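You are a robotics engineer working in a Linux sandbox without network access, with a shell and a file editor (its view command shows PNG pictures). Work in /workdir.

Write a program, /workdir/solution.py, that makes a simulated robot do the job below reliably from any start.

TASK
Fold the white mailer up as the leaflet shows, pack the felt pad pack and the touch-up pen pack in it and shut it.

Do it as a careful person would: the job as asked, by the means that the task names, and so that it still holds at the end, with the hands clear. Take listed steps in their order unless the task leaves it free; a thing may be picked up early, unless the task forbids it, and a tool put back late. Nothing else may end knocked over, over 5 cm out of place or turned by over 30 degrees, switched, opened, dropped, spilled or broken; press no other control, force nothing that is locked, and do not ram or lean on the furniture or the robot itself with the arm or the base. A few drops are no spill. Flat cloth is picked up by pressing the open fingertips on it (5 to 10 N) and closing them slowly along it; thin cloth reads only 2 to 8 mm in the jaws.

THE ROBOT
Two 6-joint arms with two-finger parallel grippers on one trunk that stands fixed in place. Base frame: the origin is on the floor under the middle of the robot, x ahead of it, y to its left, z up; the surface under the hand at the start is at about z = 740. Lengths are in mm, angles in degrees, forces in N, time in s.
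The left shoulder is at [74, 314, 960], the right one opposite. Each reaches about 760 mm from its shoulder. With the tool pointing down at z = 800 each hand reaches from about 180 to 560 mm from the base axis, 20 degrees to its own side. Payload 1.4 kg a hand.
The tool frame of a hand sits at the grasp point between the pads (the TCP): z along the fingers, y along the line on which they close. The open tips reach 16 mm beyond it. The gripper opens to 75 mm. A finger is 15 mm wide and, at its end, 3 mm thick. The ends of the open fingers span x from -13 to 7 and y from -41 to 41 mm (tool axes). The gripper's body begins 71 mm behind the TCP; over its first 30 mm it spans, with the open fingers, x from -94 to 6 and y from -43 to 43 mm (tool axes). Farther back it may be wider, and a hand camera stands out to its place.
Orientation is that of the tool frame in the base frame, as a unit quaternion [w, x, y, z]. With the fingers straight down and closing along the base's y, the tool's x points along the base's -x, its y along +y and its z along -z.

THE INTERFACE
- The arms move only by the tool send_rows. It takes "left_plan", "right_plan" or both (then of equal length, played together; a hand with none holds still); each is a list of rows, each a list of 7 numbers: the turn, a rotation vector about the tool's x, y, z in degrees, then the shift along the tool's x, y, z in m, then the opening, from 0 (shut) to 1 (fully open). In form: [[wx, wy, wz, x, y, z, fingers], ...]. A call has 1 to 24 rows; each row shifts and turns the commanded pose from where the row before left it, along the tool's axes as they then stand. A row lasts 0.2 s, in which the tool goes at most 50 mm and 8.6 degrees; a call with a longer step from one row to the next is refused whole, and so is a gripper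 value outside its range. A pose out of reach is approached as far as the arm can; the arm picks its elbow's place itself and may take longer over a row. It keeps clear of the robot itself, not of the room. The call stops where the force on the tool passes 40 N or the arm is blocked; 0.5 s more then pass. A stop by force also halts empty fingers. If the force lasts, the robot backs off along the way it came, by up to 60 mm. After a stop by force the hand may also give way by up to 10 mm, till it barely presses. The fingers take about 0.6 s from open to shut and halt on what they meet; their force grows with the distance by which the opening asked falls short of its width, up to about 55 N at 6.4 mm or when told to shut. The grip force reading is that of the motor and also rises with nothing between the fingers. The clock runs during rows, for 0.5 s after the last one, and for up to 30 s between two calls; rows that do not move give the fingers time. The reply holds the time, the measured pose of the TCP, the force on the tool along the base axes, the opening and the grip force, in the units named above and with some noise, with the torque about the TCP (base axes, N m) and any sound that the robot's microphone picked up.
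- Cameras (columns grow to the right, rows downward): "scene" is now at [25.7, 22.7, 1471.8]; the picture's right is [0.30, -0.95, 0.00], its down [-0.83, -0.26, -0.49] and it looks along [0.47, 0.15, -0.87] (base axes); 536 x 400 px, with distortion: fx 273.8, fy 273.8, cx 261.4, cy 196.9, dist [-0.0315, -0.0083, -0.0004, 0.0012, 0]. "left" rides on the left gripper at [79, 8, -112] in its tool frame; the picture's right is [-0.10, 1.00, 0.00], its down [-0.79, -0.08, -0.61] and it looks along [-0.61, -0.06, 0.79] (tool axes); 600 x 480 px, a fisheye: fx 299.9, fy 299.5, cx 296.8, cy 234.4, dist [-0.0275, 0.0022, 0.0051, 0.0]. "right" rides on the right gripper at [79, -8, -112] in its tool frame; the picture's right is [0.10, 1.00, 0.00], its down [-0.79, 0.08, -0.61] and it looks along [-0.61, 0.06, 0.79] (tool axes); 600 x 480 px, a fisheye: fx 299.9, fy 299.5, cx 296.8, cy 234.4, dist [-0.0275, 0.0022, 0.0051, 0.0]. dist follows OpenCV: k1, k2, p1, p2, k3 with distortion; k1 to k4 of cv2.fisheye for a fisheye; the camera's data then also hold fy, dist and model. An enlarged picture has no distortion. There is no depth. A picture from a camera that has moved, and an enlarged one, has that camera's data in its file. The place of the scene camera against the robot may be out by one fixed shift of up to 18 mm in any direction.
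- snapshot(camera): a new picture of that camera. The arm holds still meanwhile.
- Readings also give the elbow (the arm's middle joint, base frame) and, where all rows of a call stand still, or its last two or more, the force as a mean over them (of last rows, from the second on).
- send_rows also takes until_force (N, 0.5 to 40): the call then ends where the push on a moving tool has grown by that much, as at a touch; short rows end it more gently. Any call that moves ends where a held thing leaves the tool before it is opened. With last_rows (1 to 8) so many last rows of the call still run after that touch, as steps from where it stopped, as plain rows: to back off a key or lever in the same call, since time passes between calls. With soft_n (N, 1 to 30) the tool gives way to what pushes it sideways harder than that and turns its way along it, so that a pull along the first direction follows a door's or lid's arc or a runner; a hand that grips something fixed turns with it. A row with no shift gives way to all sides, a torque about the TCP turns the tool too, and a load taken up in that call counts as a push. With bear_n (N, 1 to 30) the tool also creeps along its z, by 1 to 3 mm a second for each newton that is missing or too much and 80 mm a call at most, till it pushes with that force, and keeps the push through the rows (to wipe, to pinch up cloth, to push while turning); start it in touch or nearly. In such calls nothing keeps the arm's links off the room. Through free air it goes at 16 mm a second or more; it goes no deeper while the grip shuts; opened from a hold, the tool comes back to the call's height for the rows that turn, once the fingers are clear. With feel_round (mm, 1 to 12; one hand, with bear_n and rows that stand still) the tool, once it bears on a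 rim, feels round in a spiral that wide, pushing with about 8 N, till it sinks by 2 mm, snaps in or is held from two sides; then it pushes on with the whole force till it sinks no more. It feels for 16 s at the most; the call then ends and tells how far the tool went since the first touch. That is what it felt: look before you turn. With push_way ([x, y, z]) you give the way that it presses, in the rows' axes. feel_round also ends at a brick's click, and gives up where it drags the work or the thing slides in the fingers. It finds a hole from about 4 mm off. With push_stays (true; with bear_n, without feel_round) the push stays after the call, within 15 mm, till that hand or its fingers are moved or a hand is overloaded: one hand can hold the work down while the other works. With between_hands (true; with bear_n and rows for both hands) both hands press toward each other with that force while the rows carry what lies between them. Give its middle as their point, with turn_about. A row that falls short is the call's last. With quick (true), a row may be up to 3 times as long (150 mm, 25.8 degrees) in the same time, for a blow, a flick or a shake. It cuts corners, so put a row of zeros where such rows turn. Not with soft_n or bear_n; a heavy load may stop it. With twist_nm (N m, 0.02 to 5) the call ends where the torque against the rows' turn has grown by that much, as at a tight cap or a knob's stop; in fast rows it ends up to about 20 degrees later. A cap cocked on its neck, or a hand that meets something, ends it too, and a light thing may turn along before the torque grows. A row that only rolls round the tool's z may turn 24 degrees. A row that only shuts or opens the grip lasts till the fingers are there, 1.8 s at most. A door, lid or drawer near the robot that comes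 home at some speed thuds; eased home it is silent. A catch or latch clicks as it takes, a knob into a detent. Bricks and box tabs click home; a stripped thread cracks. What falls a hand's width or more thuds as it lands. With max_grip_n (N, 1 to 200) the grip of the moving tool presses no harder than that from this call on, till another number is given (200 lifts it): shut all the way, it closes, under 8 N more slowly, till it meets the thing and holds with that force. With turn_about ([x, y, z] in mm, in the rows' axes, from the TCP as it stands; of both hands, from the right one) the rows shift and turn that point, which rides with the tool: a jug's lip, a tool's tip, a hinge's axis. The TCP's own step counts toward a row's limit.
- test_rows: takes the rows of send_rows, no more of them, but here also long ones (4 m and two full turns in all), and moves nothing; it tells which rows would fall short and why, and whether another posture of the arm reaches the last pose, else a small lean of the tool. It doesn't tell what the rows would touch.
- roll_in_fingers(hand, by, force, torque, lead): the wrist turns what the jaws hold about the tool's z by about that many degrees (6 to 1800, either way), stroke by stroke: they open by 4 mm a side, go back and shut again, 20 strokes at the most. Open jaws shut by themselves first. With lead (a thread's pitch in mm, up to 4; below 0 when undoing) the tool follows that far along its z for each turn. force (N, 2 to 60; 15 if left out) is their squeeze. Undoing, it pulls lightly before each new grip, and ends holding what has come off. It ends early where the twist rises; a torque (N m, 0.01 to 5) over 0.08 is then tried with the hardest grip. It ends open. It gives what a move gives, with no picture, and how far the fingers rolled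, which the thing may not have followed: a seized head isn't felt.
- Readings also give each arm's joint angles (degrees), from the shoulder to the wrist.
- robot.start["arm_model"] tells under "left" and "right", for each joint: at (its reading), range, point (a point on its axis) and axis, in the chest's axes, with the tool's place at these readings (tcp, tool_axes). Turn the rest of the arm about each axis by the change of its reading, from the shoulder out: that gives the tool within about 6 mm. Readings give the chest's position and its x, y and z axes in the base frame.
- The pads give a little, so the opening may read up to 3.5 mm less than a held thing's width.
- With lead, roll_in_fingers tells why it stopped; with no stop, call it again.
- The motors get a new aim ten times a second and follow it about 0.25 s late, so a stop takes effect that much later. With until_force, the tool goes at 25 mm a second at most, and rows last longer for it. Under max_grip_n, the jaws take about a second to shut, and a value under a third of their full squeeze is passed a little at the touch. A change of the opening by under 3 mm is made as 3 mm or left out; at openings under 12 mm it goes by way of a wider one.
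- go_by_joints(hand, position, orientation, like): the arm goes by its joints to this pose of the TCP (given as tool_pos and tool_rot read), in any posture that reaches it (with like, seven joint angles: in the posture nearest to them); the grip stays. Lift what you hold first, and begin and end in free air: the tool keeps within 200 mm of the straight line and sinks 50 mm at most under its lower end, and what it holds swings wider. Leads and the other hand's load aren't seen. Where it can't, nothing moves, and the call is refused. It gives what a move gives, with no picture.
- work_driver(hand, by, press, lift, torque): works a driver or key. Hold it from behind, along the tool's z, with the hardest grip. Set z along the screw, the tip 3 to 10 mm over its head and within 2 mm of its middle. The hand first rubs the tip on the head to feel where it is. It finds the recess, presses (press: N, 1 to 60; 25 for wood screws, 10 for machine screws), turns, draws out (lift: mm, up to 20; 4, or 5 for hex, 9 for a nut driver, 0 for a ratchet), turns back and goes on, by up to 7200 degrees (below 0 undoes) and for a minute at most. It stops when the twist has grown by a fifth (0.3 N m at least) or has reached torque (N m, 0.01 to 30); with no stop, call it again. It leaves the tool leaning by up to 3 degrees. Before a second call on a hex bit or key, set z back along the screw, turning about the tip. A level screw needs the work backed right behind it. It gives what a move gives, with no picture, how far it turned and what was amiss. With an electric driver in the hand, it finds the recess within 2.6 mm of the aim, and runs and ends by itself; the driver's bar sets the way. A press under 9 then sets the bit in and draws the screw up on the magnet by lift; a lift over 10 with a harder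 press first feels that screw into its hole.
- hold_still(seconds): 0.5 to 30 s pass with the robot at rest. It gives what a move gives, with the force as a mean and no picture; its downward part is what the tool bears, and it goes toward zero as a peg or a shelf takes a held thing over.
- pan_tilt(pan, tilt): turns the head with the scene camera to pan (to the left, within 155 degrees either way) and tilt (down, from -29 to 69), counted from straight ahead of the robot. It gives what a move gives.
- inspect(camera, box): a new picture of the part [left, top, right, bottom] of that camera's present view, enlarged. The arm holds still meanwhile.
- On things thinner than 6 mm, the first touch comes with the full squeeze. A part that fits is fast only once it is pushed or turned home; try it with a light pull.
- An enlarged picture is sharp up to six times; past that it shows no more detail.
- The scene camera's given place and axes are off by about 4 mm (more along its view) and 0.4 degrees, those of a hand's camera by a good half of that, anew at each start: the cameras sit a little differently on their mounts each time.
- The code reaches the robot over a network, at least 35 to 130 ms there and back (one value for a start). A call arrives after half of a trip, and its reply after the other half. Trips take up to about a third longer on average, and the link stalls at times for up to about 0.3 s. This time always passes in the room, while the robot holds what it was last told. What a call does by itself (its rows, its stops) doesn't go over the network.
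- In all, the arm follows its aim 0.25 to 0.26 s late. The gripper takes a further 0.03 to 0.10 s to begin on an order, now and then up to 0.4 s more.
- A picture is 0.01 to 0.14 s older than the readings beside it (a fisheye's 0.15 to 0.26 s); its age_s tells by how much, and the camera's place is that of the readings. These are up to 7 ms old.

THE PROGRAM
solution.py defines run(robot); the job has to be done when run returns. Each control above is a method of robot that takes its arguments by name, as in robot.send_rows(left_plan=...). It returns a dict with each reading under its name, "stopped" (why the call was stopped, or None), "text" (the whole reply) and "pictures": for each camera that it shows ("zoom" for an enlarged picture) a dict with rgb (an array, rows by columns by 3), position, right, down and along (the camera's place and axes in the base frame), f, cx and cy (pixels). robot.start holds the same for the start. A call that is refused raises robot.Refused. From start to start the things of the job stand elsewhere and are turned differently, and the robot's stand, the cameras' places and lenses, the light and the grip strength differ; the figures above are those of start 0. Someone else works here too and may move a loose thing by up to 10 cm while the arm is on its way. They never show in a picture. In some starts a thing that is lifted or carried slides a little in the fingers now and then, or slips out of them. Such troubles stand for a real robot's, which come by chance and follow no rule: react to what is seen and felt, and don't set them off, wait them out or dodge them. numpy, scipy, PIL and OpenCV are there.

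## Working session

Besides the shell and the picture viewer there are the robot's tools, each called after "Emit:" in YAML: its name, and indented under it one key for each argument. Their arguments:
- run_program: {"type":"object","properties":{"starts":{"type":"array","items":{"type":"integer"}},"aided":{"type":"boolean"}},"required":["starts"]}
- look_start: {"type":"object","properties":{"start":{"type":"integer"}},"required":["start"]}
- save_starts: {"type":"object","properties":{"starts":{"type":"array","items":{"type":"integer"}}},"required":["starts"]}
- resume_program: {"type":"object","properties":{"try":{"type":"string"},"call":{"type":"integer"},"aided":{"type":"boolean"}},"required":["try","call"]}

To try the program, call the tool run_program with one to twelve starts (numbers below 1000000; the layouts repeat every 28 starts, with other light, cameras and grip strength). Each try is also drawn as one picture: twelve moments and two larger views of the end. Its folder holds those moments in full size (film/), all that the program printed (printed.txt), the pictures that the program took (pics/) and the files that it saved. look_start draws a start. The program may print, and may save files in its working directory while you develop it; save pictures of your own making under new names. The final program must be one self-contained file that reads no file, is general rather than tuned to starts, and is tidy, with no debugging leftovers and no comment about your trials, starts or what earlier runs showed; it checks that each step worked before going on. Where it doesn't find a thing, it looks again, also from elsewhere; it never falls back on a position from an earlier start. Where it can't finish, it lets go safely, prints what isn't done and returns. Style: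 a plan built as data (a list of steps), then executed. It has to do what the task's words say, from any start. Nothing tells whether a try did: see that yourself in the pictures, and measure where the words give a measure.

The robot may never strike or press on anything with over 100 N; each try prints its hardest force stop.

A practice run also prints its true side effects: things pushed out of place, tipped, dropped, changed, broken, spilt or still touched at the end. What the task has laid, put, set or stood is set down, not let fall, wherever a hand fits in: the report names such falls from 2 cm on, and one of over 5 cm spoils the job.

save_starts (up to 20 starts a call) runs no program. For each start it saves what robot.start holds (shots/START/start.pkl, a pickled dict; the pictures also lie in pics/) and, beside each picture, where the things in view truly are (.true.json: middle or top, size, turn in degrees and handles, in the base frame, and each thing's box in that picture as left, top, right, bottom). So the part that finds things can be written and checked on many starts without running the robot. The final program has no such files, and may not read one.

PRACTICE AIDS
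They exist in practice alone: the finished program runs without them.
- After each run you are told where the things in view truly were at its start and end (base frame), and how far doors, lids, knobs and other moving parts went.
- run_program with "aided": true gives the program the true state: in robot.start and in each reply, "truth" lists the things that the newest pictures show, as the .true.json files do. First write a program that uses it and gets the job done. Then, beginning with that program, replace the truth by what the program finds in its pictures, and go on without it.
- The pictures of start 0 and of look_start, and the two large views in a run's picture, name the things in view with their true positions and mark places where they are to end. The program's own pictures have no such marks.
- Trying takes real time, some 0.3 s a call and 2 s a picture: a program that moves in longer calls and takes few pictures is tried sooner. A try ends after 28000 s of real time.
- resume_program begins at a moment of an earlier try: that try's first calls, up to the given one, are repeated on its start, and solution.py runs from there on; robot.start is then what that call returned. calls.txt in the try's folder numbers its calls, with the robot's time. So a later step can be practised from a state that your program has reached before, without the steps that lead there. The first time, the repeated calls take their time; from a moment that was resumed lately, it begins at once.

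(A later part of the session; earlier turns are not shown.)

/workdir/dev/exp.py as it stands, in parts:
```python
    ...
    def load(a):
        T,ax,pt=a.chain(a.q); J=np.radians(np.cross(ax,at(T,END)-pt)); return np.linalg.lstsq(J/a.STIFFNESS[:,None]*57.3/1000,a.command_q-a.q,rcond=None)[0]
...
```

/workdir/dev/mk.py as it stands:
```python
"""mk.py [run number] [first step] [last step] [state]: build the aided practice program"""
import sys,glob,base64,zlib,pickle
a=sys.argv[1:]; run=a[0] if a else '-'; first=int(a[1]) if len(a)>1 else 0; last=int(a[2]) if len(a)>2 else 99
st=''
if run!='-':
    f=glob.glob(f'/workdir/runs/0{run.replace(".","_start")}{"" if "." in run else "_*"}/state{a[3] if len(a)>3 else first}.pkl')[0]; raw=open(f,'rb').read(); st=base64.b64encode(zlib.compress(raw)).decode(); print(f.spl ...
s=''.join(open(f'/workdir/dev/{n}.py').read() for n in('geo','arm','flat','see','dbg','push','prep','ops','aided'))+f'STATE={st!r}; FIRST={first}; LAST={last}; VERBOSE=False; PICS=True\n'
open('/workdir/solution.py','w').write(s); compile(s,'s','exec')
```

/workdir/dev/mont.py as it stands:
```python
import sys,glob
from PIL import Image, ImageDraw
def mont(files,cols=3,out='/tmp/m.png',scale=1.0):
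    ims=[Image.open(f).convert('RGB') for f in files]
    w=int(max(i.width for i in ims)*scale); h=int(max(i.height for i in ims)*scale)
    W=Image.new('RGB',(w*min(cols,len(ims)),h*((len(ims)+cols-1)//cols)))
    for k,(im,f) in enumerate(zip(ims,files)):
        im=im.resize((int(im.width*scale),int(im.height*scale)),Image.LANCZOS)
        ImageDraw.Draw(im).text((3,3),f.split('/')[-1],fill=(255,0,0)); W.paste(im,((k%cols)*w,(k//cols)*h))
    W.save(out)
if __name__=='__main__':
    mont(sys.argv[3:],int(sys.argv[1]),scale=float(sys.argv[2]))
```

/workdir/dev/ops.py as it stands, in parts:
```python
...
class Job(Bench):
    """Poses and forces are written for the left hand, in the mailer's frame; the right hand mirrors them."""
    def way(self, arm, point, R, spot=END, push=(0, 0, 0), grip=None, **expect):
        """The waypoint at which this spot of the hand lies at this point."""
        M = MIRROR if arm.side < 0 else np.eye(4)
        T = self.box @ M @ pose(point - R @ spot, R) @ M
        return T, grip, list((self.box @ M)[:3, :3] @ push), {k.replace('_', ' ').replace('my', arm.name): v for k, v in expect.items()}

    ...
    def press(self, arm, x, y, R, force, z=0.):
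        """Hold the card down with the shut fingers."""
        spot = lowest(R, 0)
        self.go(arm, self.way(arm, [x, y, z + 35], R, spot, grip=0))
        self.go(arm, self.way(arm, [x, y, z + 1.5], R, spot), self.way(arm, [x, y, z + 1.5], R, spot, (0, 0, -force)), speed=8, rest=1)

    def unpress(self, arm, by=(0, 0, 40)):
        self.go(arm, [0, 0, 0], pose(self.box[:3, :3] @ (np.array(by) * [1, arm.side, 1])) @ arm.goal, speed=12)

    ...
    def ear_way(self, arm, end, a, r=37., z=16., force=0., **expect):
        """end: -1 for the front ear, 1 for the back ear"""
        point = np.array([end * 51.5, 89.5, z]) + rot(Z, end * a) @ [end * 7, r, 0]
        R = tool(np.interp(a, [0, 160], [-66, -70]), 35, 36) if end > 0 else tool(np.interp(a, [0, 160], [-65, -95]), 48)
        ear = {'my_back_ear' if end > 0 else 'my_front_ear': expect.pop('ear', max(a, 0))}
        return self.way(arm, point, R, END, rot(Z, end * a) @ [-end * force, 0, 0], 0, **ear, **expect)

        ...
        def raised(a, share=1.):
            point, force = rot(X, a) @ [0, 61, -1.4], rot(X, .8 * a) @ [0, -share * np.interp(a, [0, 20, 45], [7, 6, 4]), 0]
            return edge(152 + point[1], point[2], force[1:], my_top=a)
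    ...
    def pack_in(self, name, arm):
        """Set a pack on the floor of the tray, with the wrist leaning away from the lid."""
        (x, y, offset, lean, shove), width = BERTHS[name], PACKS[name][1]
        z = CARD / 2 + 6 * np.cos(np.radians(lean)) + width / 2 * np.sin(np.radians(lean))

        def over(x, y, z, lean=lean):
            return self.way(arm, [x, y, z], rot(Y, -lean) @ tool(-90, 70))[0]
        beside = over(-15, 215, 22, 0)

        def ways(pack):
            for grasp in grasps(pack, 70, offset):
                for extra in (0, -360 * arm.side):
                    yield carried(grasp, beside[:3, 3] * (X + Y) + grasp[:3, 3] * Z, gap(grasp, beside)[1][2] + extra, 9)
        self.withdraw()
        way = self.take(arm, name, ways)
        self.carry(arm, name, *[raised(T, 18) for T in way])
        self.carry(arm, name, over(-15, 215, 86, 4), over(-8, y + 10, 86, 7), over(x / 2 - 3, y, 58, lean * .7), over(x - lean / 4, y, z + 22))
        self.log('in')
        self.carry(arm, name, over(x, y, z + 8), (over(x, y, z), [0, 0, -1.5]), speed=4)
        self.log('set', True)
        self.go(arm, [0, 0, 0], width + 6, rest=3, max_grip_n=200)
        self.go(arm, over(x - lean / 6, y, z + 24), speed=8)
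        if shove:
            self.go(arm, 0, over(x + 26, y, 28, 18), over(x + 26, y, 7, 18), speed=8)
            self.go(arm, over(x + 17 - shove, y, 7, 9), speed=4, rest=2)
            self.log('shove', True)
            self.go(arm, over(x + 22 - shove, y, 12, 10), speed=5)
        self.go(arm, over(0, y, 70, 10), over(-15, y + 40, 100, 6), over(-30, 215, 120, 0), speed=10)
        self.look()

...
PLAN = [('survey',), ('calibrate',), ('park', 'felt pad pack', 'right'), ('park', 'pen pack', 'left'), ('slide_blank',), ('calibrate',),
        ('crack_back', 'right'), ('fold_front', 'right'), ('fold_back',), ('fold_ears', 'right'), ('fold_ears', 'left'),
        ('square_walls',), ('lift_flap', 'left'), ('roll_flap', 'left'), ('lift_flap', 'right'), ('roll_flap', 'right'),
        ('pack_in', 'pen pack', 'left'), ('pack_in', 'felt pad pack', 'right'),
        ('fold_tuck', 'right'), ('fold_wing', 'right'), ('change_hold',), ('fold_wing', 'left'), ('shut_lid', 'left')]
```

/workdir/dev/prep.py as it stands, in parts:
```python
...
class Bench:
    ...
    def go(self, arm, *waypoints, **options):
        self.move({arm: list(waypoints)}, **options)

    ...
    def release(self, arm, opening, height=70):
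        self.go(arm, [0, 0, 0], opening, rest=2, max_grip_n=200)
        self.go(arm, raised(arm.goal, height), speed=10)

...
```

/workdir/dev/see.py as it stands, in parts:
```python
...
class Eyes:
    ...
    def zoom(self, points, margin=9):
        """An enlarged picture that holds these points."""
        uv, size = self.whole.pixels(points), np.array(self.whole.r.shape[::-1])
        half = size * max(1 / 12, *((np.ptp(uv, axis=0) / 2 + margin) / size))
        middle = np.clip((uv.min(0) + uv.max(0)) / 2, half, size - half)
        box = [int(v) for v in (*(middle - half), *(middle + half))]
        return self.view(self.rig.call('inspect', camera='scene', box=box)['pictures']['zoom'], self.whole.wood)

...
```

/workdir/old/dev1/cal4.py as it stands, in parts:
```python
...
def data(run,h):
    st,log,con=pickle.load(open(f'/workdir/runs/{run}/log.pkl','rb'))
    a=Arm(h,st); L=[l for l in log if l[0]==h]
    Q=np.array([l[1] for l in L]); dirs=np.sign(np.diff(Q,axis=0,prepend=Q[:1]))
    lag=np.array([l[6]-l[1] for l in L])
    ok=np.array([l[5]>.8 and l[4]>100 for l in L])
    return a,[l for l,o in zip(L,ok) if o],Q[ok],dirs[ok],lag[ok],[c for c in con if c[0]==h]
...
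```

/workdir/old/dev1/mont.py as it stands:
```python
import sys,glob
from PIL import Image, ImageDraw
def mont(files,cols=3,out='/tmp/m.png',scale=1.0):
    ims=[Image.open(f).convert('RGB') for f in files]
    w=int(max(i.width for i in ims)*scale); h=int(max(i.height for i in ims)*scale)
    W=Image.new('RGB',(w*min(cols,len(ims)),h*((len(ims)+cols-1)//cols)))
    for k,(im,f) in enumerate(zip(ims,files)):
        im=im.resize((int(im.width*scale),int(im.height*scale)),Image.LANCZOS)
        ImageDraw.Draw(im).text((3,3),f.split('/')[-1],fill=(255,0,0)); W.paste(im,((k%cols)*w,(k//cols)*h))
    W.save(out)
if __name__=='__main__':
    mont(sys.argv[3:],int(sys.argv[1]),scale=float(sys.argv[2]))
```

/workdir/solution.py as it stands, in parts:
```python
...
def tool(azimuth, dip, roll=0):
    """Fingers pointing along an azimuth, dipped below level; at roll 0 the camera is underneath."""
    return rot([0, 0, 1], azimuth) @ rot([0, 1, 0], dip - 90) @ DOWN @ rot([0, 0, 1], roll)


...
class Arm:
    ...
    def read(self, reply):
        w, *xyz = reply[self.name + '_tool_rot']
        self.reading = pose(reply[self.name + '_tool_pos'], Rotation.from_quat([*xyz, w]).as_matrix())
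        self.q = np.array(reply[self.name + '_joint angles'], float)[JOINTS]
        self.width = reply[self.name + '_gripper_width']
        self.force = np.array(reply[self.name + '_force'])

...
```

Emit:
resume_program:
  try: "059_start10"
  call: 45
  aided: true

```text
start 10: the program ran to its end; ended at 246 s after 167 calls; force stops 0; side effects: none; picture: runs/067_start10/film.png
truly, at the start (base frame, mm): white mailer middle [428.0, 120.0, 741.0], turned 158.0 degrees; felt pad pack middle [365.0, -318.0, 748.0], turned -48.0 degrees; white mailer inside top [426.0, 116.0, 743.0], turned 158.0 degrees; touch-up pen pack middle [378.0, 398.0, 748.0], turned 151.0 degrees; white mailer tuck flap middle [339.0, -97.0, 741.0], turned to -0.0 degrees (shut 90.0, open 0.0); white mailer lid middle [367.0, -27.0, 741.0], turned to -0.0 degrees (shut 90.0, open 0.0); white mailer right lid wing middle [272.0, 12.0, 741.0], turned to 0.0 degrees (shut 90.0, open 0.0); white mailer left lid wing middle [462.0, -67.0, 741.0], turned to 0.0 degrees (shut 90.0, open 0.0); white mailer right front ear middle [354.0, 236.0, 741.0], turned to -0.0 degrees (shut 90.0, open 0.0); white mailer back wall middle [397.0, 46.0, 741.0], turned to -0.0 degrees (shut 90.0, open 0.0); white mailer right outer wall middle [315.0, 167.0, 741.0], turned to -0.0 degrees (shut 90.0, open 0.0); white mailer right wall top middle [285.0, 179.0, 741.0], turned to -0.0 degrees (shut 90.0, open 0.0); white mailer right inner wall middle [256.0, 191.0, 741.0], turned to -0.0 degrees (shut 90.0, open 0.0); white mailer right back ear middle [294.0, 90.0, 741.0], turned to 0.0 degrees (shut 90.0, open 0.0); white mailer front wall middle [458.0, 194.0, 741.0], turned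 to 0.0 degrees (shut 90.0, open 0.0); white mailer left back ear middle [502.0, 4.0, 741.0], turned to 0.0 degrees (shut 90.0, open 0.0)
truly, at the end (base frame, mm): white mailer middle [453.0, 79.0, 742.0], turned -89.0 degrees; felt pad pack middle [365.0, -318.0, 748.0], turned -48.0 degrees; white mailer inside top [457.0, 80.0, 743.0], turned -89.0 degrees; touch-up pen pack middle [427.0, 481.0, 748.0], turned 151.0 degrees; white mailer left inner wall middle [449.0, 266.0, 742.0], turned to 0.0 degrees (shut 90.0, open 0.0); white mailer left front ear middle [372.0, 190.0, 742.0], turned to 0.0 degrees (shut 90.0, open 0.0); white mailer left wall top middle [450.0, 234.0, 742.0], turned to -0.0 degrees (shut 90.0, open 0.0); white mailer left outer wall middle [451.0, 202.0, 742.0], turned to 0.0 degrees (shut 90.0, open 0.0); white mailer left back ear middle [530.0, 194.0, 742.0], turned to 0.0 degrees (shut 90.0, open 0.0); white mailer front wall middle [373.0, 78.0, 742.0], turned to -0.0 degrees (shut 90.0, open 0.0); mailer leaflet middle [649.0, -320.0, 873.0], turned -90.0 degrees; white mailer right inner wall middle [457.0, -107.0, 742.0], turned to 0.0 degrees (shut 90.0, open 0.0)
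truly, parts that move: white mailer tuck flap turns from 90 (shut) to 0 (open) degrees: -0 at the start, -0 to -0 on the way, 0 at the end; white mailer lid turns from 90 (shut) to 0 (open) degrees: -0 at the start, -0 to -0 on the way, 0 at the end; white mailer right lid wing turns from 90 (shut) to 0 (open) degrees: 0 at the start, 0 to 0 on the way, 0 at the end; white mailer left lid wing turns from 90 (shut) to 0 (open) degrees: 0 at the start, 0 to 0 on the way, 0 at the end; white mailer right front ear turns from 90 (shut) to 0 (open) degrees: -0 at the start, -0 to -0 on the way, 0 at the end; white mailer back wall turns from 90 (shut) to 0 (open) degrees: -0 at the start, -0 to -0 on the way, -0 at the end; white mailer right outer wall turns from 90 (shut) to 0 (open) degrees: -0 at the start, -0 to -0 on the way, 0 at the end; white mailer right wall top turns from 90 (shut) to 0 (open) degrees: -0 at the start, -0 to -0 on the way, -0 at the end
end call 212
```

```bash
cd /workdir/runs/067_start10; grep -v 'sight .* True' log.txt | cut -c1-200
```

```text
== 4 slide_blank [] call 45
  blank [417.2 124.6] -112.6 off [-10.8   4.2   0. ] -0.1
  63 stroke 11 of 11: @439,129,742 y250 t0 | l[ -74 -137   -1]w0 r[187 150  -1]w0
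  blank [428.5 133.3] -109.8 off [-10.5   4.5   0. ] -0.4
  76 stroke 5 of 5: @449,135,742 y261 | l[227 -30  -1]w0 r[238  93  -1]w0
  blank [438.4 139.7] -98.8 off [-10.7   4.4   0. ] -0.4
  93 stroke 9 of 9: @454,167,742 y-79 | l[158 -76  -1]w0 r[203 123  -1]w0
  blank [442.7 171.9] -78.9 off [-10.3   4.3   0. ] -0.2
  113 stroke 12 of 12: @471,167,742 y-58 | l[ -54 -109    1]w0 r[210   3   1]w0
  blank [460.7 170.8] -58.7 off [-10.3   3.8   0. ] -0.5
  137 stroke 16 of 16: @409,97,742 y-15 | l[-124  -38   -1]w0 r[221 -55   1]w0
  blank [398.1 101.1] -15.4 off [-10.5   4.9   0. ] -0.2
  153 stroke 8 of 8: @457,88,742 y-6 | l[-58 -60   0]w0 r[ 155 -120   -1]w0
  blank [446.4  92.9] -6.6 off [-11.    4.5   0. ] -0.3
  164 stroke 3 of 3: @460,78,742 y-2 | l[-89 120  -1]w0 r[ -33 -202   -1]w0
  blank [448.6  82. ] -2.1 off [-11.2   4.6   0. ] -0.3
  174 stroke 2 of 2: @462,74,742 y0 | l[-82 130  -1]w0 r[ -43 -194   -1]w0
  blank [450.5  78.6] -0.4 off [-11.3   4.6   0. ] -0.4
  185 stroke 3 of 3: @454,79,742 y1 | l[ 42 195  -1]w0 r[ -84 -136    0]w0
  blank [442.3  84.2] 0.9 off [-10.9   4.9   0. ] -0.3
== 5 calibrate [] call 188
  blank [442.3  84.2] 0.9 off [-10.9   4.8   0. ] -0.4
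```

```bash
cd /workdir/dev
python mk.py 67 6
```

```text
067_start10 call 212
```

Emit:
resume_program:
  try: "067_start10"
  call: 212
  aided: true

```text
start 10: the program ran to its end; ended at 709 s after 186 calls; force stops 0; side effects: ck pads broken; picture: runs/068_start10/film.png
truly, at the start (base frame, mm): white mailer middle [428.0, 120.0, 741.0], turned 158.0 degrees; felt pad pack middle [365.0, -318.0, 748.0], turned -48.0 degrees; white mailer inside top [426.0, 116.0, 743.0], turned 158.0 degrees; touch-up pen pack middle [378.0, 398.0, 748.0], turned 151.0 degrees; white mailer tuck flap middle [339.0, -97.0, 741.0], turned to -0.0 degrees (shut 90.0, open 0.0); white mailer lid middle [367.0, -27.0, 741.0], turned to -0.0 degrees (shut 90.0, open 0.0); white mailer right lid wing middle [272.0, 12.0, 741.0], turned to 0.0 degrees (shut 90.0, open 0.0); white mailer left lid wing middle [462.0, -67.0, 741.0], turned to 0.0 degrees (shut 90.0, open 0.0); white mailer right front ear middle [354.0, 236.0, 741.0], turned to -0.0 degrees (shut 90.0, open 0.0); white mailer back wall middle [397.0, 46.0, 741.0], turned to -0.0 degrees (shut 90.0, open 0.0); white mailer right outer wall middle [315.0, 167.0, 741.0], turned to -0.0 degrees (shut 90.0, open 0.0); white mailer right wall top middle [285.0, 179.0, 741.0], turned to -0.0 degrees (shut 90.0, open 0.0); white mailer right inner wall middle [256.0, 191.0, 741.0], turned to -0.0 degrees (shut 90.0, open 0.0); white mailer right back ear middle [294.0, 90.0, 741.0], turned to 0.0 degrees (shut 90.0, open 0.0); white mailer front wall middle [458.0, 194.0, 741.0], turned to 0.0 degrees (shut 90.0, open 0.0); white mailer left back ear middle [502.0, 4.0, 741.0], turned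 to 0.0 degrees (shut 90.0, open 0.0)
truly, at the end (base frame, mm): white mailer middle [486.0, 264.0, 741.0], turned -83.0 degrees; felt pad pack middle [504.0, 35.0, 749.0], turned 99.0 degrees; white mailer inside top [489.0, 264.0, 743.0], turned -83.0 degrees; touch-up pen pack middle [456.0, 284.0, 751.0], turned 101.0 degrees; mailer leaflet middle [649.0, -320.0, 873.0], turned -90.0 degrees; white mailer left inner wall middle [471.0, 378.0, 804.0], turned to 68.6 degrees (shut 90.0, open 0.0); white mailer left front ear middle [441.0, 349.0, 772.0], turned to 89.5 degrees (shut 90.0, open 0.0); white mailer left wall top middle [469.0, 400.0, 784.0], turned to 32.4 degrees (shut 90.0, open 0.0); white mailer right inner wall middle [507.0, 88.0, 766.0], turned to 1.2 degrees (shut 90.0, open 0.0); white mailer left outer wall middle [472.0, 378.0, 761.0], turned to 42.2 degrees (shut 90.0, open 0.0); white mailer front wall middle [430.0, 257.0, 770.0], turned to 81.4 degrees (shut 90.0, open 0.0); white mailer right wall top middle [504.0, 111.0, 745.0], turned to 39.8 degrees (shut 90.0, open 0.0); white mailer left back ear middle [518.0, 369.0, 775.0], turned to 61.9 degrees (shut 90.0, open 0.0); white mailer left lid wing middle [564.0, 377.0, 842.0], turned to 9.9 degrees (shut 90.0, open 0.0); white mailer right front ear middle [445.0, 146.0, 769.0], turned to 3.0 degrees (shut 90.0, open 0.0); white mailer right outer wall middle [500.0, 142.0, 742.0], turned to 1.0 degrees (shut 90.0, open 0.0)
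truly, parts that move: white mailer tuck flap turns from 90 (shut) to 0 (open) degrees: -0 at the start, -0 to 0.6 on the way, 0.5 at the end; white mailer lid turns from 90 (shut) to 0 (open) degrees: -0 at the start, -0 to 5.7 on the way, 0.8 at the end; white mailer right lid wing turns from 90 (shut) to 0 (open) degrees: 0 at the start, 0 to 23.9 on the way, 6.6 at the end; white mailer left lid wing turns from 90 (shut) to 0 (open) degrees: 0 at the start, 0 to 29.4 on the way, 9.9 at the end; white mailer right front ear turns from 90 (shut) to 0 (open) degrees: -0 at the start, -16.6 to 3.5 on the way, 3 at the end; white mailer back wall turns from 90 (shut) to 0 (open) degrees: -0 at the start, -0 to 97.6 on the way, 65.8 at the end; white mailer right outer wall turns from 90 (shut) to 0 (open) degrees: -0 at the start, -0 to 2.6 on the way, 1 at the end; white mailer right wall top turns from 90 (shut) to 0 (open) degrees: -0 at the start, -0 to 45.7 on the way, 39.8 at the end
TROUBLE 18 fold_tuck the left arm does not reach [430. 476. 903.]
end call 398 front=81 back=66 lfe=90 lbe=62 lw=10 lo=42 lt=32 li=69 rfe=3 rw=7 rt=40
```

```bash
cd /workdir/runs/068_start10; grep -v 'sight .* True' log.txt | cut -c1-150 | head -64
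```

```text
== 6 crack_back ['right'] call 212
  220 V: back=23 front=6 @458,79,762 y1 t23 | r[-52 -43  74]w75
  221 off: back=5 @454,79,746 t5 | r[-81 -39  31]w75
  222 in:  | r[-80 -49  21]w56
  224 V: back=53 @474,80,783 t53 | r[-24 -50 120]w16
== 7 fold_front ['right'] call 224
  225 pinch: back=54 @475,80,784 t55 | r[-27 -49 118]w2
  229 down: back=24 front=56 @459,78,743 t2 | r[-69 -49  37]w3
  230 up: front=103 @458,79,742 t0 | r[-37 -48  38]w3
  look [447.5  83.3] 1.1 front=103 back=24
  234 open: front=94 @460,78,741 y3 | r[-24 -52  46]w40
  235 front: front=126 | r[ -2 -52  38]w40
  237 front: front=140 lfe=-12 rfe=-12 | r[  6 -52  29]w40
  238 front: front=142 lfe=-17 rfe=-17 @461,78,741 | r[  7 -52  29]w40
  look [449.7  82.5] 2.4 front=85 back=24 lfe=-5 rfe=-5
== 8 fold_back [] call 240
  246 under: front=85 lw=2 rfe=-5 | l[169  99  10]w0
  248 back: back=78 lw=21 lid=6 @463,77,741 y1 | l[ 74 100 114]w0
  252 again: back=31 lw=9 @461,68,742 y-2 | r[  -3 -144   -2]w0
  254 back: back=88 lw=11 @460,68,742 | l[ 63  69 119]w0
  256 back: lbe=-7 lfe=-5 lw=9 rbe=-7 @461,68,741 | l[17 67 38]w0
  257 back: lbe=-14 rbe=-14 | l[15 68 33]w0
  258 back: lbe=-32 rbe=-32 | l[12 68 29]w0
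  look [449.7  72.3] -2.0 front=85 back=89 lid=6 lfe=-5 lbe=-16 lw=9 rfe=-5 rbe=-16
== 9 fold_ears ['right'] call 261
  268 ear: back=89 lbe=-16 rw=8 @471,72,742 y2 | r[ 49 -54  19]w0
  269 off: lw=6 | r[  -5 -130   60]w0
  273 ear: back=88 rfe=4 @481,73,742 y6 | r[-52 -53  14]w0
  274 off: rfe=3 @483,73,742 y7 | r[   5 -131   59]w0
  look [471.7  77.6] 6.2 front=85 back=88 lfe=-5 lbe=-16 lw=6 rfe=3 rw=8
== 10 fold_ears ['left'] call 275
  282 ear: back=85 lbe=24 lw=10 @488,71,742 y4 | l[51 53 20]w0
  283 off:  | l[ -5 131  59]w0
  287 ear: front=75 lfe=172 @486,71,742 y5 | l[-43  54  14]w0
  288 off: lfe=94 | l[  5 131  58]w0
  look [475.4  75.5] 4.8 front=75 back=85 lfe=94 lbe=24 lw=10 rfe=3 rw=8
== 11 square_walls [] call 289
  291 front: front=89 | l[-55  55  45]w0
  292 off: front=85 | l[-75  55  40]w0
  295 back: back=98 rw=6 @484,71,742 y6 | l[45 68 99]w0
  look [473.4  75.9] 5.5 front=85 back=85 lfe=94 lbe=24 lw=10 rfe=3 rw=7
== 12 lift_flap ['left'] call 298
  307 touch: back=89 @484,71,741 | l[-22 172   3]w75
  308 lift: back=78 lbe=25 li=13 lo=9 lt=14 | l[-22 162  44]w75
  309 lift: li=15 lo=4 lt=42 | l[-22 143  58]w75
  look [473.4  76. ] 5.6 front=85 back=78 lfe=94 lbe=25 lw=10 lt=17 rfe=3 rw=7
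== 13 roll_flap ['left'] call 311
  312 under: li=3 lt=23 | l[ -2 183   7]w0
  314 up: back=49 lbe=84 li=7 lo=82 lt=33 | l[-2 87 82]w0
  315 open: back=59 lbe=90 li=10 lo=89 lt=41 | l[-1 87 74]w46
  317 over: back=60 lbe=93 li=30 lo=90 lt=60 | l[-2 79 55]w52
  319 down: lbe=90 lfe=92 li=96 lo=89 lt=56 @484,72,741 | l[ 0 80 25]w28
  320 pinch: back=61 lfe=90 li=112 lo=90 lt=54 | l[ 0 84 25]w17
  321 pull: li=115 lt=52 @484,72,742 | l[ 2 86 27]w16
  322 push: back=62 li=116 lt=53 @484,72,741 | l[-2 88 22]w15
  323 push: lt=55 | l[-6 89 19]w14
  324 push: lt=56 | l[-8 90 16]w13
  look [473.3  76.4] 5.5 front=85 back=66 lfe=90 lbe=66 lw=10 lo=47 lt=32 li=69 rfe=3 rw=7
== 14 lift_flap ['right'] call 327
  336 touch: back=66 lbe=62 li=75 lo=43 lt=34 | r[ -25 -171    3]w75
  337 lift: ri=14 ro=3 rt=24 | r[ -25 -160   43]w75
  338 lift: ro=2 rt=46 | r[ -25 -142   58]w75
  look [473.5  76.6] 5.4 front=85 back=66 lfe=90 lbe=62 lw=10 lo=43 lt=34 li=75 rfe=3 rw=7 rt=19
== 15 roll_flap ['right'] call 340
```

```bash
cd /workdir/runs; grep -l "fold_back" */printed.txt */log.txt 2>/dev/null | tail -3; f=$(grep -l "== [0-9]* fold_back" */printed.txt | tail -1); grep -A32 "== [0-9]* fold_front" $f | cut -c1-150 | head -45; python - <<'E'
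import pickle,glob
D=pickle.load(open('/workdir/runs/068_start10/data.pkl','rb')); Z=sorted(glob.glob('/workdir/runs/068_start10/pics/*zoom.png'))
print(len(D),len(Z)); print([(d['call'],d['tag'],z[-12:-9]) for d,z in zip(D,Z)][:16])
E
```

```text
039_start6/printed.txt
040_start6/printed.txt
068_start10/log.txt
== 1 fold_front ['right'] call 30
  31 pinch: back=54 front=6 @473,-17,784 y7 t54 | l[89.7 -8.7 -3.5]F[-2.  3. 25.] r[-25.9 -50.1 118.5]F[ 1.  5. -0.]
  35 down: back=24 front=56 @456,-21,743 y7 t2 | l[ 70.3 110.4 109.4]F[2. 0. 0.] r[-67.5 -49.7  37. ]F[ 0. -0.  3.]
  36 up: back=24 front=104 @457,-21,742 y7 t0 | l[ 70.3 110.4 109.4]F[1. 0. 0.] r[-36.3 -49.9  39. ]F[-1. -0.  7.]
  look [457.2 -20.6] front=104 back=24
  42 open: back=23 front=94 @460,-22,741 y8 t0 | l[17.6 51.5 -1.2]F[-2.  3. 24.] r[-23.6 -52.8  47.2]F[0. 0. 1.]
  43 front: back=23 front=126 @460,-22,741 y8 t0 | l[17.9 51.5 -1.4]F[-3.  4. 26.] r[ -1.7 -51.7  37.9]F[-4. -2.  3.]
  45 front: back=23 front=140 lfe=-12 rfe=-12 @460,-22,741 y8 t0 | l[17.9 51.5 -1.4]F[-4.  4. 26.] r[  5.7 -51.7  29.7]F[-3. -2. 12.]
  46 front: back=23 front=142 lfe=-17 rfe=-17 @460,-22,741 y8 t0 | l[18.  51.4 -1.4]F[-1.  3. 24.] r[  6.5 -51.6  28.9]F[-3. -1. 10.]
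  look [460.  -21.8] front=85 back=23 lfe=-6 rfe=-6
== 2 fold_back [] call 50
  56 under: back=24 front=85 rfe=-6 @460,-22,741 y8 t0 | l[167.2  98.1  11.2]F[-4.  1.  3.] r[ -9.7 -47.1   1.3]F[ 0. -1. 17.]
  58 back: back=77 front=85 lw=20 lid=6 rfe=-6 @462,-22,741 y7 t0 | l[ 73.5 100.9 115.7]F[ 3.  2. -2.] r[ -9.4 -47.5   1.2]F[ 1. -2. 18.]
  62 again: back=31 front=85 lw=11 rfe=-6 @462,-28,742 y4 t0 | l[178.8  68.2  26.7]F[-1.  0.  1.] r[  -1.3 -143.3   -1. ]F[ 2. -0. 18.]
  64 back: back=86 lw=10 lid=6 rfe=-6 @459,-28,742 y5 t0 | l[ 62.5  69.7 118.5]F[ 1.  1. -1.] r[  -1.7 -142.9   -1. ]F[ 1. -1. 18.]
  66 back: back=139 lbe=-5 lfe=-6 lw=9 rbe=-6 rfe=-6 @459,-28,741 y5 t0 | l[16.5 64.1 37.7]F[2. 2. 7.] r[  -1.7 -142.9   -1. ]F[ 1. -1. 17.]
  67 back: back=142 lbe=-10 lfe=-6 lw=9 rbe=-10 rfe=-6 @459,-28,741 y5 t0 | l[14.2 64.7 34.5]F[ 4. -0.  9.] r[  -1.7 -142.9   -1. ]F[ 2.  0. 18.]
  68 back: back=147 lbe=-26 lfe=-6 lw=9 rbe=-26 rfe=-6 @459,-28,741 y5 t0 | l[11.1 65.3 31.1]F[ 2. -1.  7.] r[  -1.9 -142.9   -1. ]F[ 2. -0. 18.]
  look [457.9 -28. ] front=85 back=87 lfe=-6 lbe=-12 lw=9 rfe=-6 rbe=-12
== 3 fold_ears ['left'] call 73
  77 ear: back=78 lbe=146 lfe=-6 lw=20 rbe=-12 rfe=-6 @457,-32,741 y6 t0 | l[33.7 57.8 15.6]F[-1.  0.  1.] r[   5.5 -139.1   -0.8]F[ 1. -4. 20.]
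  78 off: lbe=76 lfe=-6 lw=20 rbe=-12 rfe=-6 @457,-32,741 y6 t0 | l[ -4.8 131.8  58.3]F[ 2. -0. -1.] r[   5.5 -139.    -0.8]F[ 2. -4. 20.]
  81 ear: back=78 front=76 lbe=76 lfe=142 rbe=-12 rfe=-6 @457,-32,741 y6 t0 | l[-32.2  58.3  15.6]F[-1.  1.  0.] r[   5.4 -139.    -0.9]F[ 2. -4. 18.]
  82 off: lbe=76 lfe=75 lw=20 rbe=-12 rfe=-6 @457,-32,741 y6 t0 | l[  5.1 130.7  58.4]F[ 2. -1. -2.] r[   5.4 -139.    -0.9]F[ 1. -3. 18.]
  look [457.  -31.7] front=85 back=87 lfe=75 lbe=76 lw=20 rfe=-6 rbe=-12
== 4 fold_ears ['right'] call 85
  91 ear: back=78 lbe=76 lfe=75 rbe=143 rfe=-6 @457,-32,741 y6 t0 | l[ -1.8 122.6   2.6]F[-1.  1. 14.] r[ 34.5 -60.   18.7]F[-2. -0.  2.]
  92 off: lbe=76 lfe=75 lw=14 rbe=75 rfe=-6 @457,-32,741 y6 t0 | l[ -1.8 122.5   2.6]F[-1.  1. 14.] r[  -4.3 -132.5   60.1]F[ 1.  1. -0.]
  95 ear: back=78 front=77 lbe=76 lfe=75 rbe=75 rfe=150 @459,-32,742 y6 t0 | l[ -1.4 122.3   2.6]F[-3.  1. 14.] r[-32.3 -60.1  16. ]F[ 2. -1. -0.]
  96 off: lbe=76 lfe=75 lw=14 rbe=75 rfe=79 @459,-32,741 y6 t0 | l[ -1.4 122.3   2.6]F[-2.  1. 14.] r[   6.1 -131.6   60.1]F[ 1.  1. -0.]
  look [458.7 -31.7] front=85 back=87 lfe=75 lbe=76 lw=14 rfe=79 rbe=75
== end call 99
32 33
[(224, 'V', '248'), (229, 'down', '262'), (231, 'look', '267'), (237, 'front', '269'), (240, 'look', '276'), (248, 'back', '280'), (254, 'back', '289'), (256, 'back', '296'), (261, 'look', '298'), (268, 'ear', '304'), (273, 'ear', '312'), (275, 'look', '317'), (282, 'ear', '319'), (287, 'ear', '327'), (289, 'look', '332'), (298, 'look', '335')]
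```

```bash
cd /workdir/runs/068_start10/pics; python /workdir/dev/mont.py 2 1 298_zoom.png 304_zoom.png 312_zoom.png 319_zoom.png; sed -n 261,270p ../calls.txt
```

```text
261 413.0 s inspect
262 415.4 s send_rows
263 418.9 s send_rows
264 421.3 s send_rows
265 425.5 s send_rows
266 430.9 s send_rows
267 431.6 s send_rows
268 431.6 s inspect
269 436.1 s send_rows
270 439.0 s send_rows
```

View /tmp/m.png

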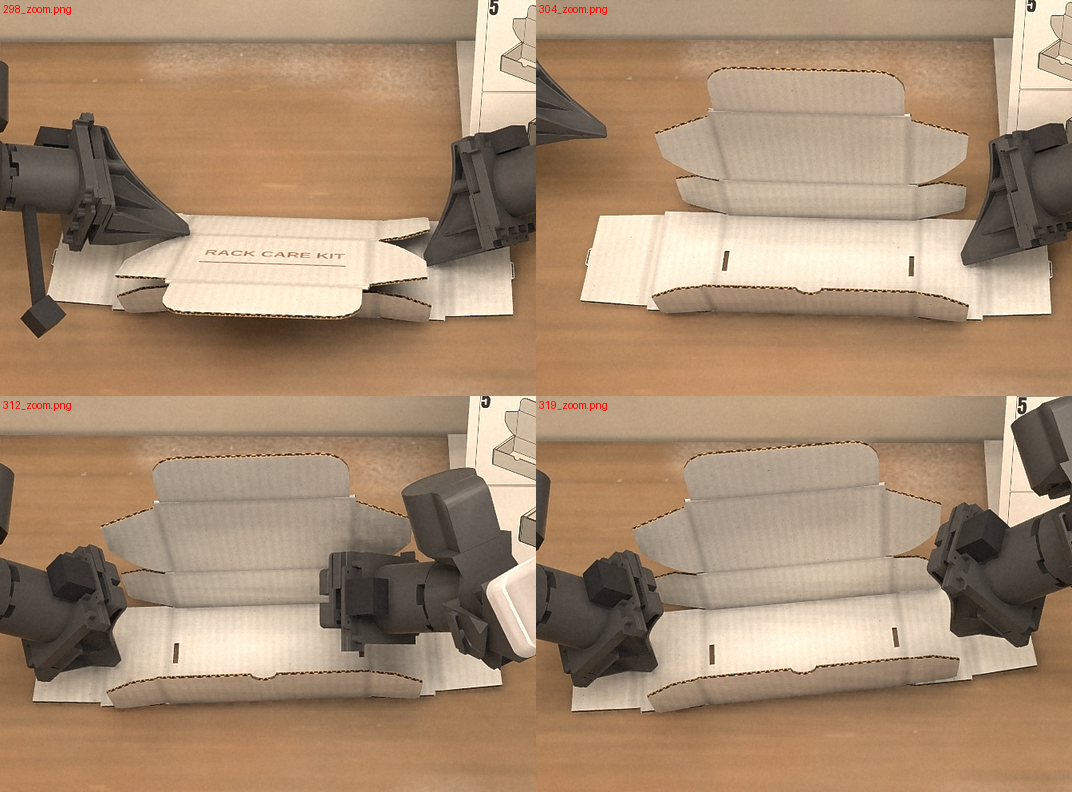

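```bash
cd /workdir/runs/068_start10; grep -v 'sight .* True' log.txt | cut -c1-170 | tail -22; python /workdir/dev/mont.py 2 1 $(ls pics/*zoom.png | tail -6 | head -4)
```

```text
  350 pull:  | r[  3 -86  30]w0
  351 push: front=83 | r[ -28 -101    4]w0
  352 push: front=82 | r[ -30 -101    1]w0
  353 push: front=81 | r[ -32 -102    0]w0
  look [473.7  76.6] 5.4 front=81 back=66 lfe=90 lbe=62 lw=10 lo=42 lt=34 li=75 rfe=3 rw=7 rt=40
== 16 pack_in ['pen pack', 'left'] call 356
  365 seen [ 0.  -3.5  0. ]: li=69 lt=32 | l[-12 412  73]w75
  367 gripped:  | l[-12 409   2]w26
  370 in:  | l[-1 16 31]w26
  372 set:  | l[-1 18  8]w26
  377 shove:  | l[-7 16  6]w0
  look [473.7  76.7] 5.4 front=81 back=66 lfe=90 lbe=62 lw=10 lo=42 lt=32 li=69 rfe=3 rw=7 rt=40
== 17 pack_in ['felt pad pack', 'right'] call 381
  386 seen [ 0.  -4.6 -1.5]:  | r[-167 -361   76]w74
  388 gripped:  | r[-167 -367    6]w45
  391 in: rt=44 @486,264,742 y7 t1 | r[ 11 -54  35]w44
  393 set: rt=40 @486,264,741 t0 | r[ 14 -54  12]w44
    394 {'heard': 'crack'} None
  look [475.8 268.4] 6.6 front=81 back=66 lfe=90 lbe=62 lw=10 lo=42 lt=32 li=69 rfe=3 rw=7 rt=40
== 18 fold_tuck ['right'] call 397
TROUBLE the left arm does not reach [430. 476. 903.]
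  398 end:  | r[ -59 -406  119]w51
```

View /tmp/m.png

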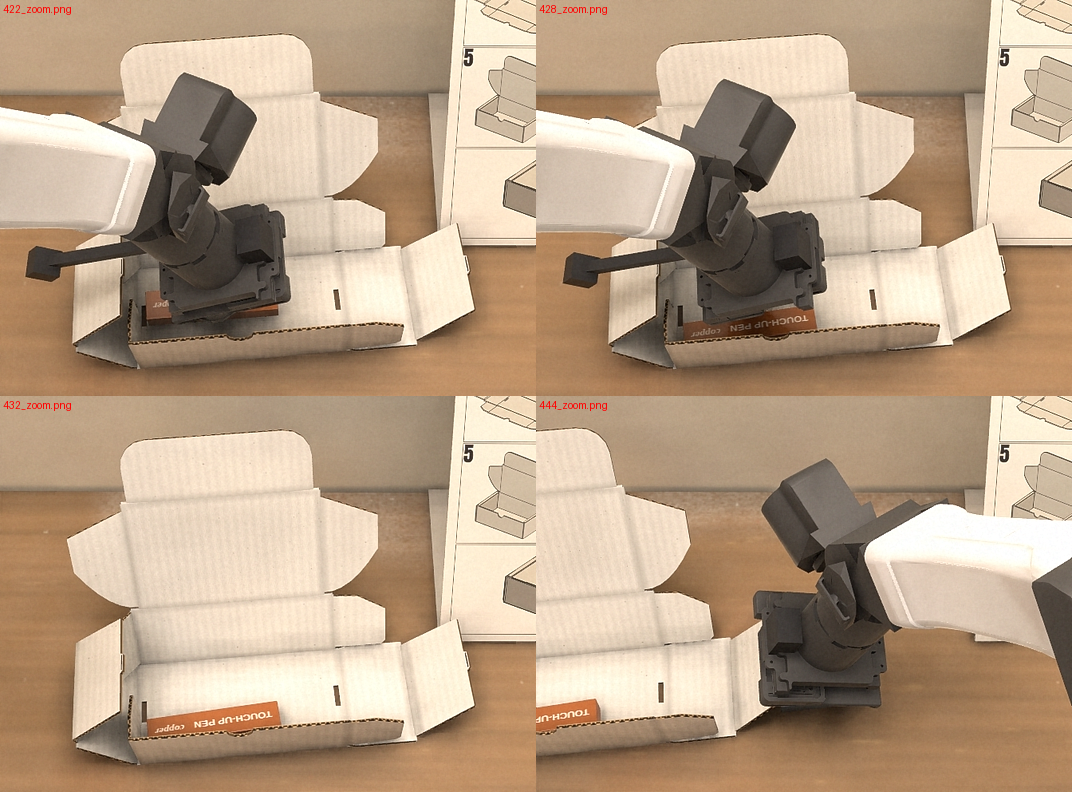

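```bash
cd /workdir/dev; python - <<'E'
s=open('prep.py').read()
s=s.replace("""        self.go(arm, [0, 0, 0], opening, rest=2, max_grip_n=200)
        self.go(arm, raised(arm.goal, height), speed=10)""","""        self.go(arm, [0, 0, 0], opening, rest=3)
        self.go(arm, raised(arm.goal, height), speed=10, max_grip_n=200)""")
open('prep.py','w').write(s)
s=open('ops.py').read()
s=s.replace("""width + 6, rest=3, max_grip_n=200)
        self.go(arm, over(x - lean / 6, y, z + 24), speed=8)""","""width + 6, rest=3)
        self.go(arm, over(x - lean / 6, y, z + 24), speed=8, max_grip_n=200)""")
open('ops.py','w').write(s)
E
cat > exp.py <<'E'

def experiment(self):
    arm=self.right; holder=self.left
    self.unpress(arm); self.press(holder, -10, 140, tool(-68, 50), 14); self.log('held',True); end=1
    self.go(arm, self.way(arm, [end * 85, 185, 75], tool(-75, 45, 20), grip=0), self.ear_way(arm, end, -35, 70, ear=-12), self.ear_way(arm, end, -35, ear=-12)); self.log('at',True)
    for a in range(-20,181,25):
        self.go(arm, self.ear_way(arm, end, a, force=1.5), speed=8); self.log(f'{a} {arm.force}',True)
Job.experiment=experiment; PLAN[FIRST]=('experiment',); LAST=FIRST+1; VERBOSE=True
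E
python mk.py 68 9; cat exp.py >> ../solution.py
```

```text
068_start10 call 261
```

Emit:
resume_program:
  try: "068_start10"
  call: 261
  aided: true

```text
start 10: the program ran to its end; ended at 436 s after 24 calls; force stops 0; side effects: ck box left side is still touched; picture: runs/069_start10/film.png
truly, at the start (base frame, mm): white mailer middle [428.0, 120.0, 741.0], turned 158.0 degrees; felt pad pack middle [365.0, -318.0, 748.0], turned -48.0 degrees; white mailer inside top [426.0, 116.0, 743.0], turned 158.0 degrees; touch-up pen pack middle [378.0, 398.0, 748.0], turned 151.0 degrees; white mailer tuck flap middle [339.0, -97.0, 741.0], turned to -0.0 degrees (shut 90.0, open 0.0); white mailer lid middle [367.0, -27.0, 741.0], turned to -0.0 degrees (shut 90.0, open 0.0); white mailer right lid wing middle [272.0, 12.0, 741.0], turned to 0.0 degrees (shut 90.0, open 0.0); white mailer left lid wing middle [462.0, -67.0, 741.0], turned to 0.0 degrees (shut 90.0, open 0.0); white mailer right front ear middle [354.0, 236.0, 741.0], turned to -0.0 degrees (shut 90.0, open 0.0); white mailer back wall middle [397.0, 46.0, 741.0], turned to -0.0 degrees (shut 90.0, open 0.0); white mailer right outer wall middle [315.0, 167.0, 741.0], turned to -0.0 degrees (shut 90.0, open 0.0); white mailer right wall top middle [285.0, 179.0, 741.0], turned to -0.0 degrees (shut 90.0, open 0.0); white mailer right inner wall middle [256.0, 191.0, 741.0], turned to -0.0 degrees (shut 90.0, open 0.0); white mailer right back ear middle [294.0, 90.0, 741.0], turned to 0.0 degrees (shut 90.0, open 0.0); white mailer front wall middle [458.0, 194.0, 741.0], turned to 0.0 degrees (shut 90.0, open 0.0); white mailer left back ear middle [502.0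, 4.0, 741.0], turned to 0.0 degrees (shut 90.0, open 0.0)
truly, at the end (base frame, mm): white mailer middle [471.0, 73.0, 742.0], turned -87.0 degrees; felt pad pack middle [365.0, -318.0, 748.0], turned -48.0 degrees; white mailer inside top [475.0, 73.0, 743.0], turned -87.0 degrees; touch-up pen pack middle [427.0, 481.0, 748.0], turned 151.0 degrees; white mailer left wall top middle [464.0, 227.0, 741.0], turned to 0.3 degrees (shut 90.0, open 0.0); white mailer left outer wall middle [466.0, 195.0, 741.0], turned to -0.0 degrees (shut 90.0, open 0.0); white mailer left inner wall middle [463.0, 259.0, 742.0], turned to 0.0 degrees (shut 90.0, open 0.0); white mailer right back ear middle [528.0, -37.0, 769.0], turned to 0.8 degrees (shut 90.0, open 0.0); white mailer left front ear middle [410.0, 182.0, 769.0], turned to -5.2 degrees (shut 90.0, open 0.0); white mailer right outer wall middle [477.0, -50.0, 742.0], turned to -0.0 degrees (shut 90.0, open 0.0); white mailer back wall middle [523.0, 75.0, 771.0], turned to 89.3 degrees (shut 90.0, open 0.0); white mailer left back ear middle [524.0, 187.0, 769.0], turned to -16.0 degrees (shut 90.0, open 0.0); white mailer right lid wing middle [525.0, -28.0, 850.0], turned to 8.5 degrees (shut 90.0, open 0.0); white mailer right wall top middle [479.0, -82.0, 742.0], turned to 1.3 degrees (shut 90.0, open 0.0); white mailer right front ear middle [420.0, -42.0, 769.0], turned to -5.2 degrees (shut 90.0, open 0.0); white mailer lid middle [523.0, 75.0, 849.0], turned to 1.5 degrees (shut 90.0, open 0.0)
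truly, parts that move: white mailer tuck flap turns from 90 (shut) to 0 (open) degrees: -0 at the start, -0 to 0.6 on the way, 0.5 at the end; white mailer lid turns from 90 (shut) to 0 (open) degrees: -0 at the start, -0 to 5.7 on the way, 1.5 at the end; white mailer right lid wing turns from 90 (shut) to 0 (open) degrees: 0 at the start, 0 to 26.3 on the way, 8.5 at the end; white mailer left lid wing turns from 90 (shut) to 0 (open) degrees: 0 at the start, 0 to 20.9 on the way, 5.5 at the end; white mailer right front ear turns from 90 (shut) to 0 (open) degrees: -0 at the start, -16.6 to -0 on the way, -5.2 at the end; white mailer back wall turns from 90 (shut) to 0 (open) degrees: -0 at the start, -0 to 89.3 on the way, 89.3 at the end; white mailer right outer wall turns from 90 (shut) to 0 (open) degrees: -0 at the start, -0 to 1.1 on the way, -0 at the end; white mailer right wall top turns from 90 (shut) to 0 (open) degrees: -0 at the start, -0 to 1.4 on the way, 1.3 at the end
  265 held: lbe=-16 lfe=-5 lw=9 rbe=-16 rfe=-5 @461,68,742 y-2 t0 | l[-10 138   2]w0
  267 at: rbe=-12 rw=23 @471,73,744 y3 t1 | r[  89 -122   22]w0
  269 -20 [ 3.6 -2.7  0.4]: lw=6 rbe=5 rw=26 @471,73,742 t0 | r[  72 -127   14]w0
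  271 5 [ 3.5  0.2 -1.6]: rw=8 | r[  51 -128   12]w0
  273 30 [0.8 0.3 0. ]:  | r[  34 -123   13]w0
  275 55 [ 1.8  0.1 -1.4]:  | r[  21 -114   15]w0
  277 80 [-0.4 -0.2 -0.1]:  | r[ 14 -99  17]w0
  279 105 [-0.7 -0.5  0. ]: front=84 | r[ 14 -83  20]w0
  281 130 [ 0.7 -0.2  2. ]: back=89 | r[ 22 -69  21]w0
  283 155 [-0.9 -0.1  0.4]:  | r[ 34 -57  21]w0
  285 180 [-1.5 -0.6  1.1]:  | r[ 49 -52  19]w0
end call 285 front=85 back=89 lid=6 lfe=-5 lbe=-16 lw=9 rfe=-5 rbe=-16
```

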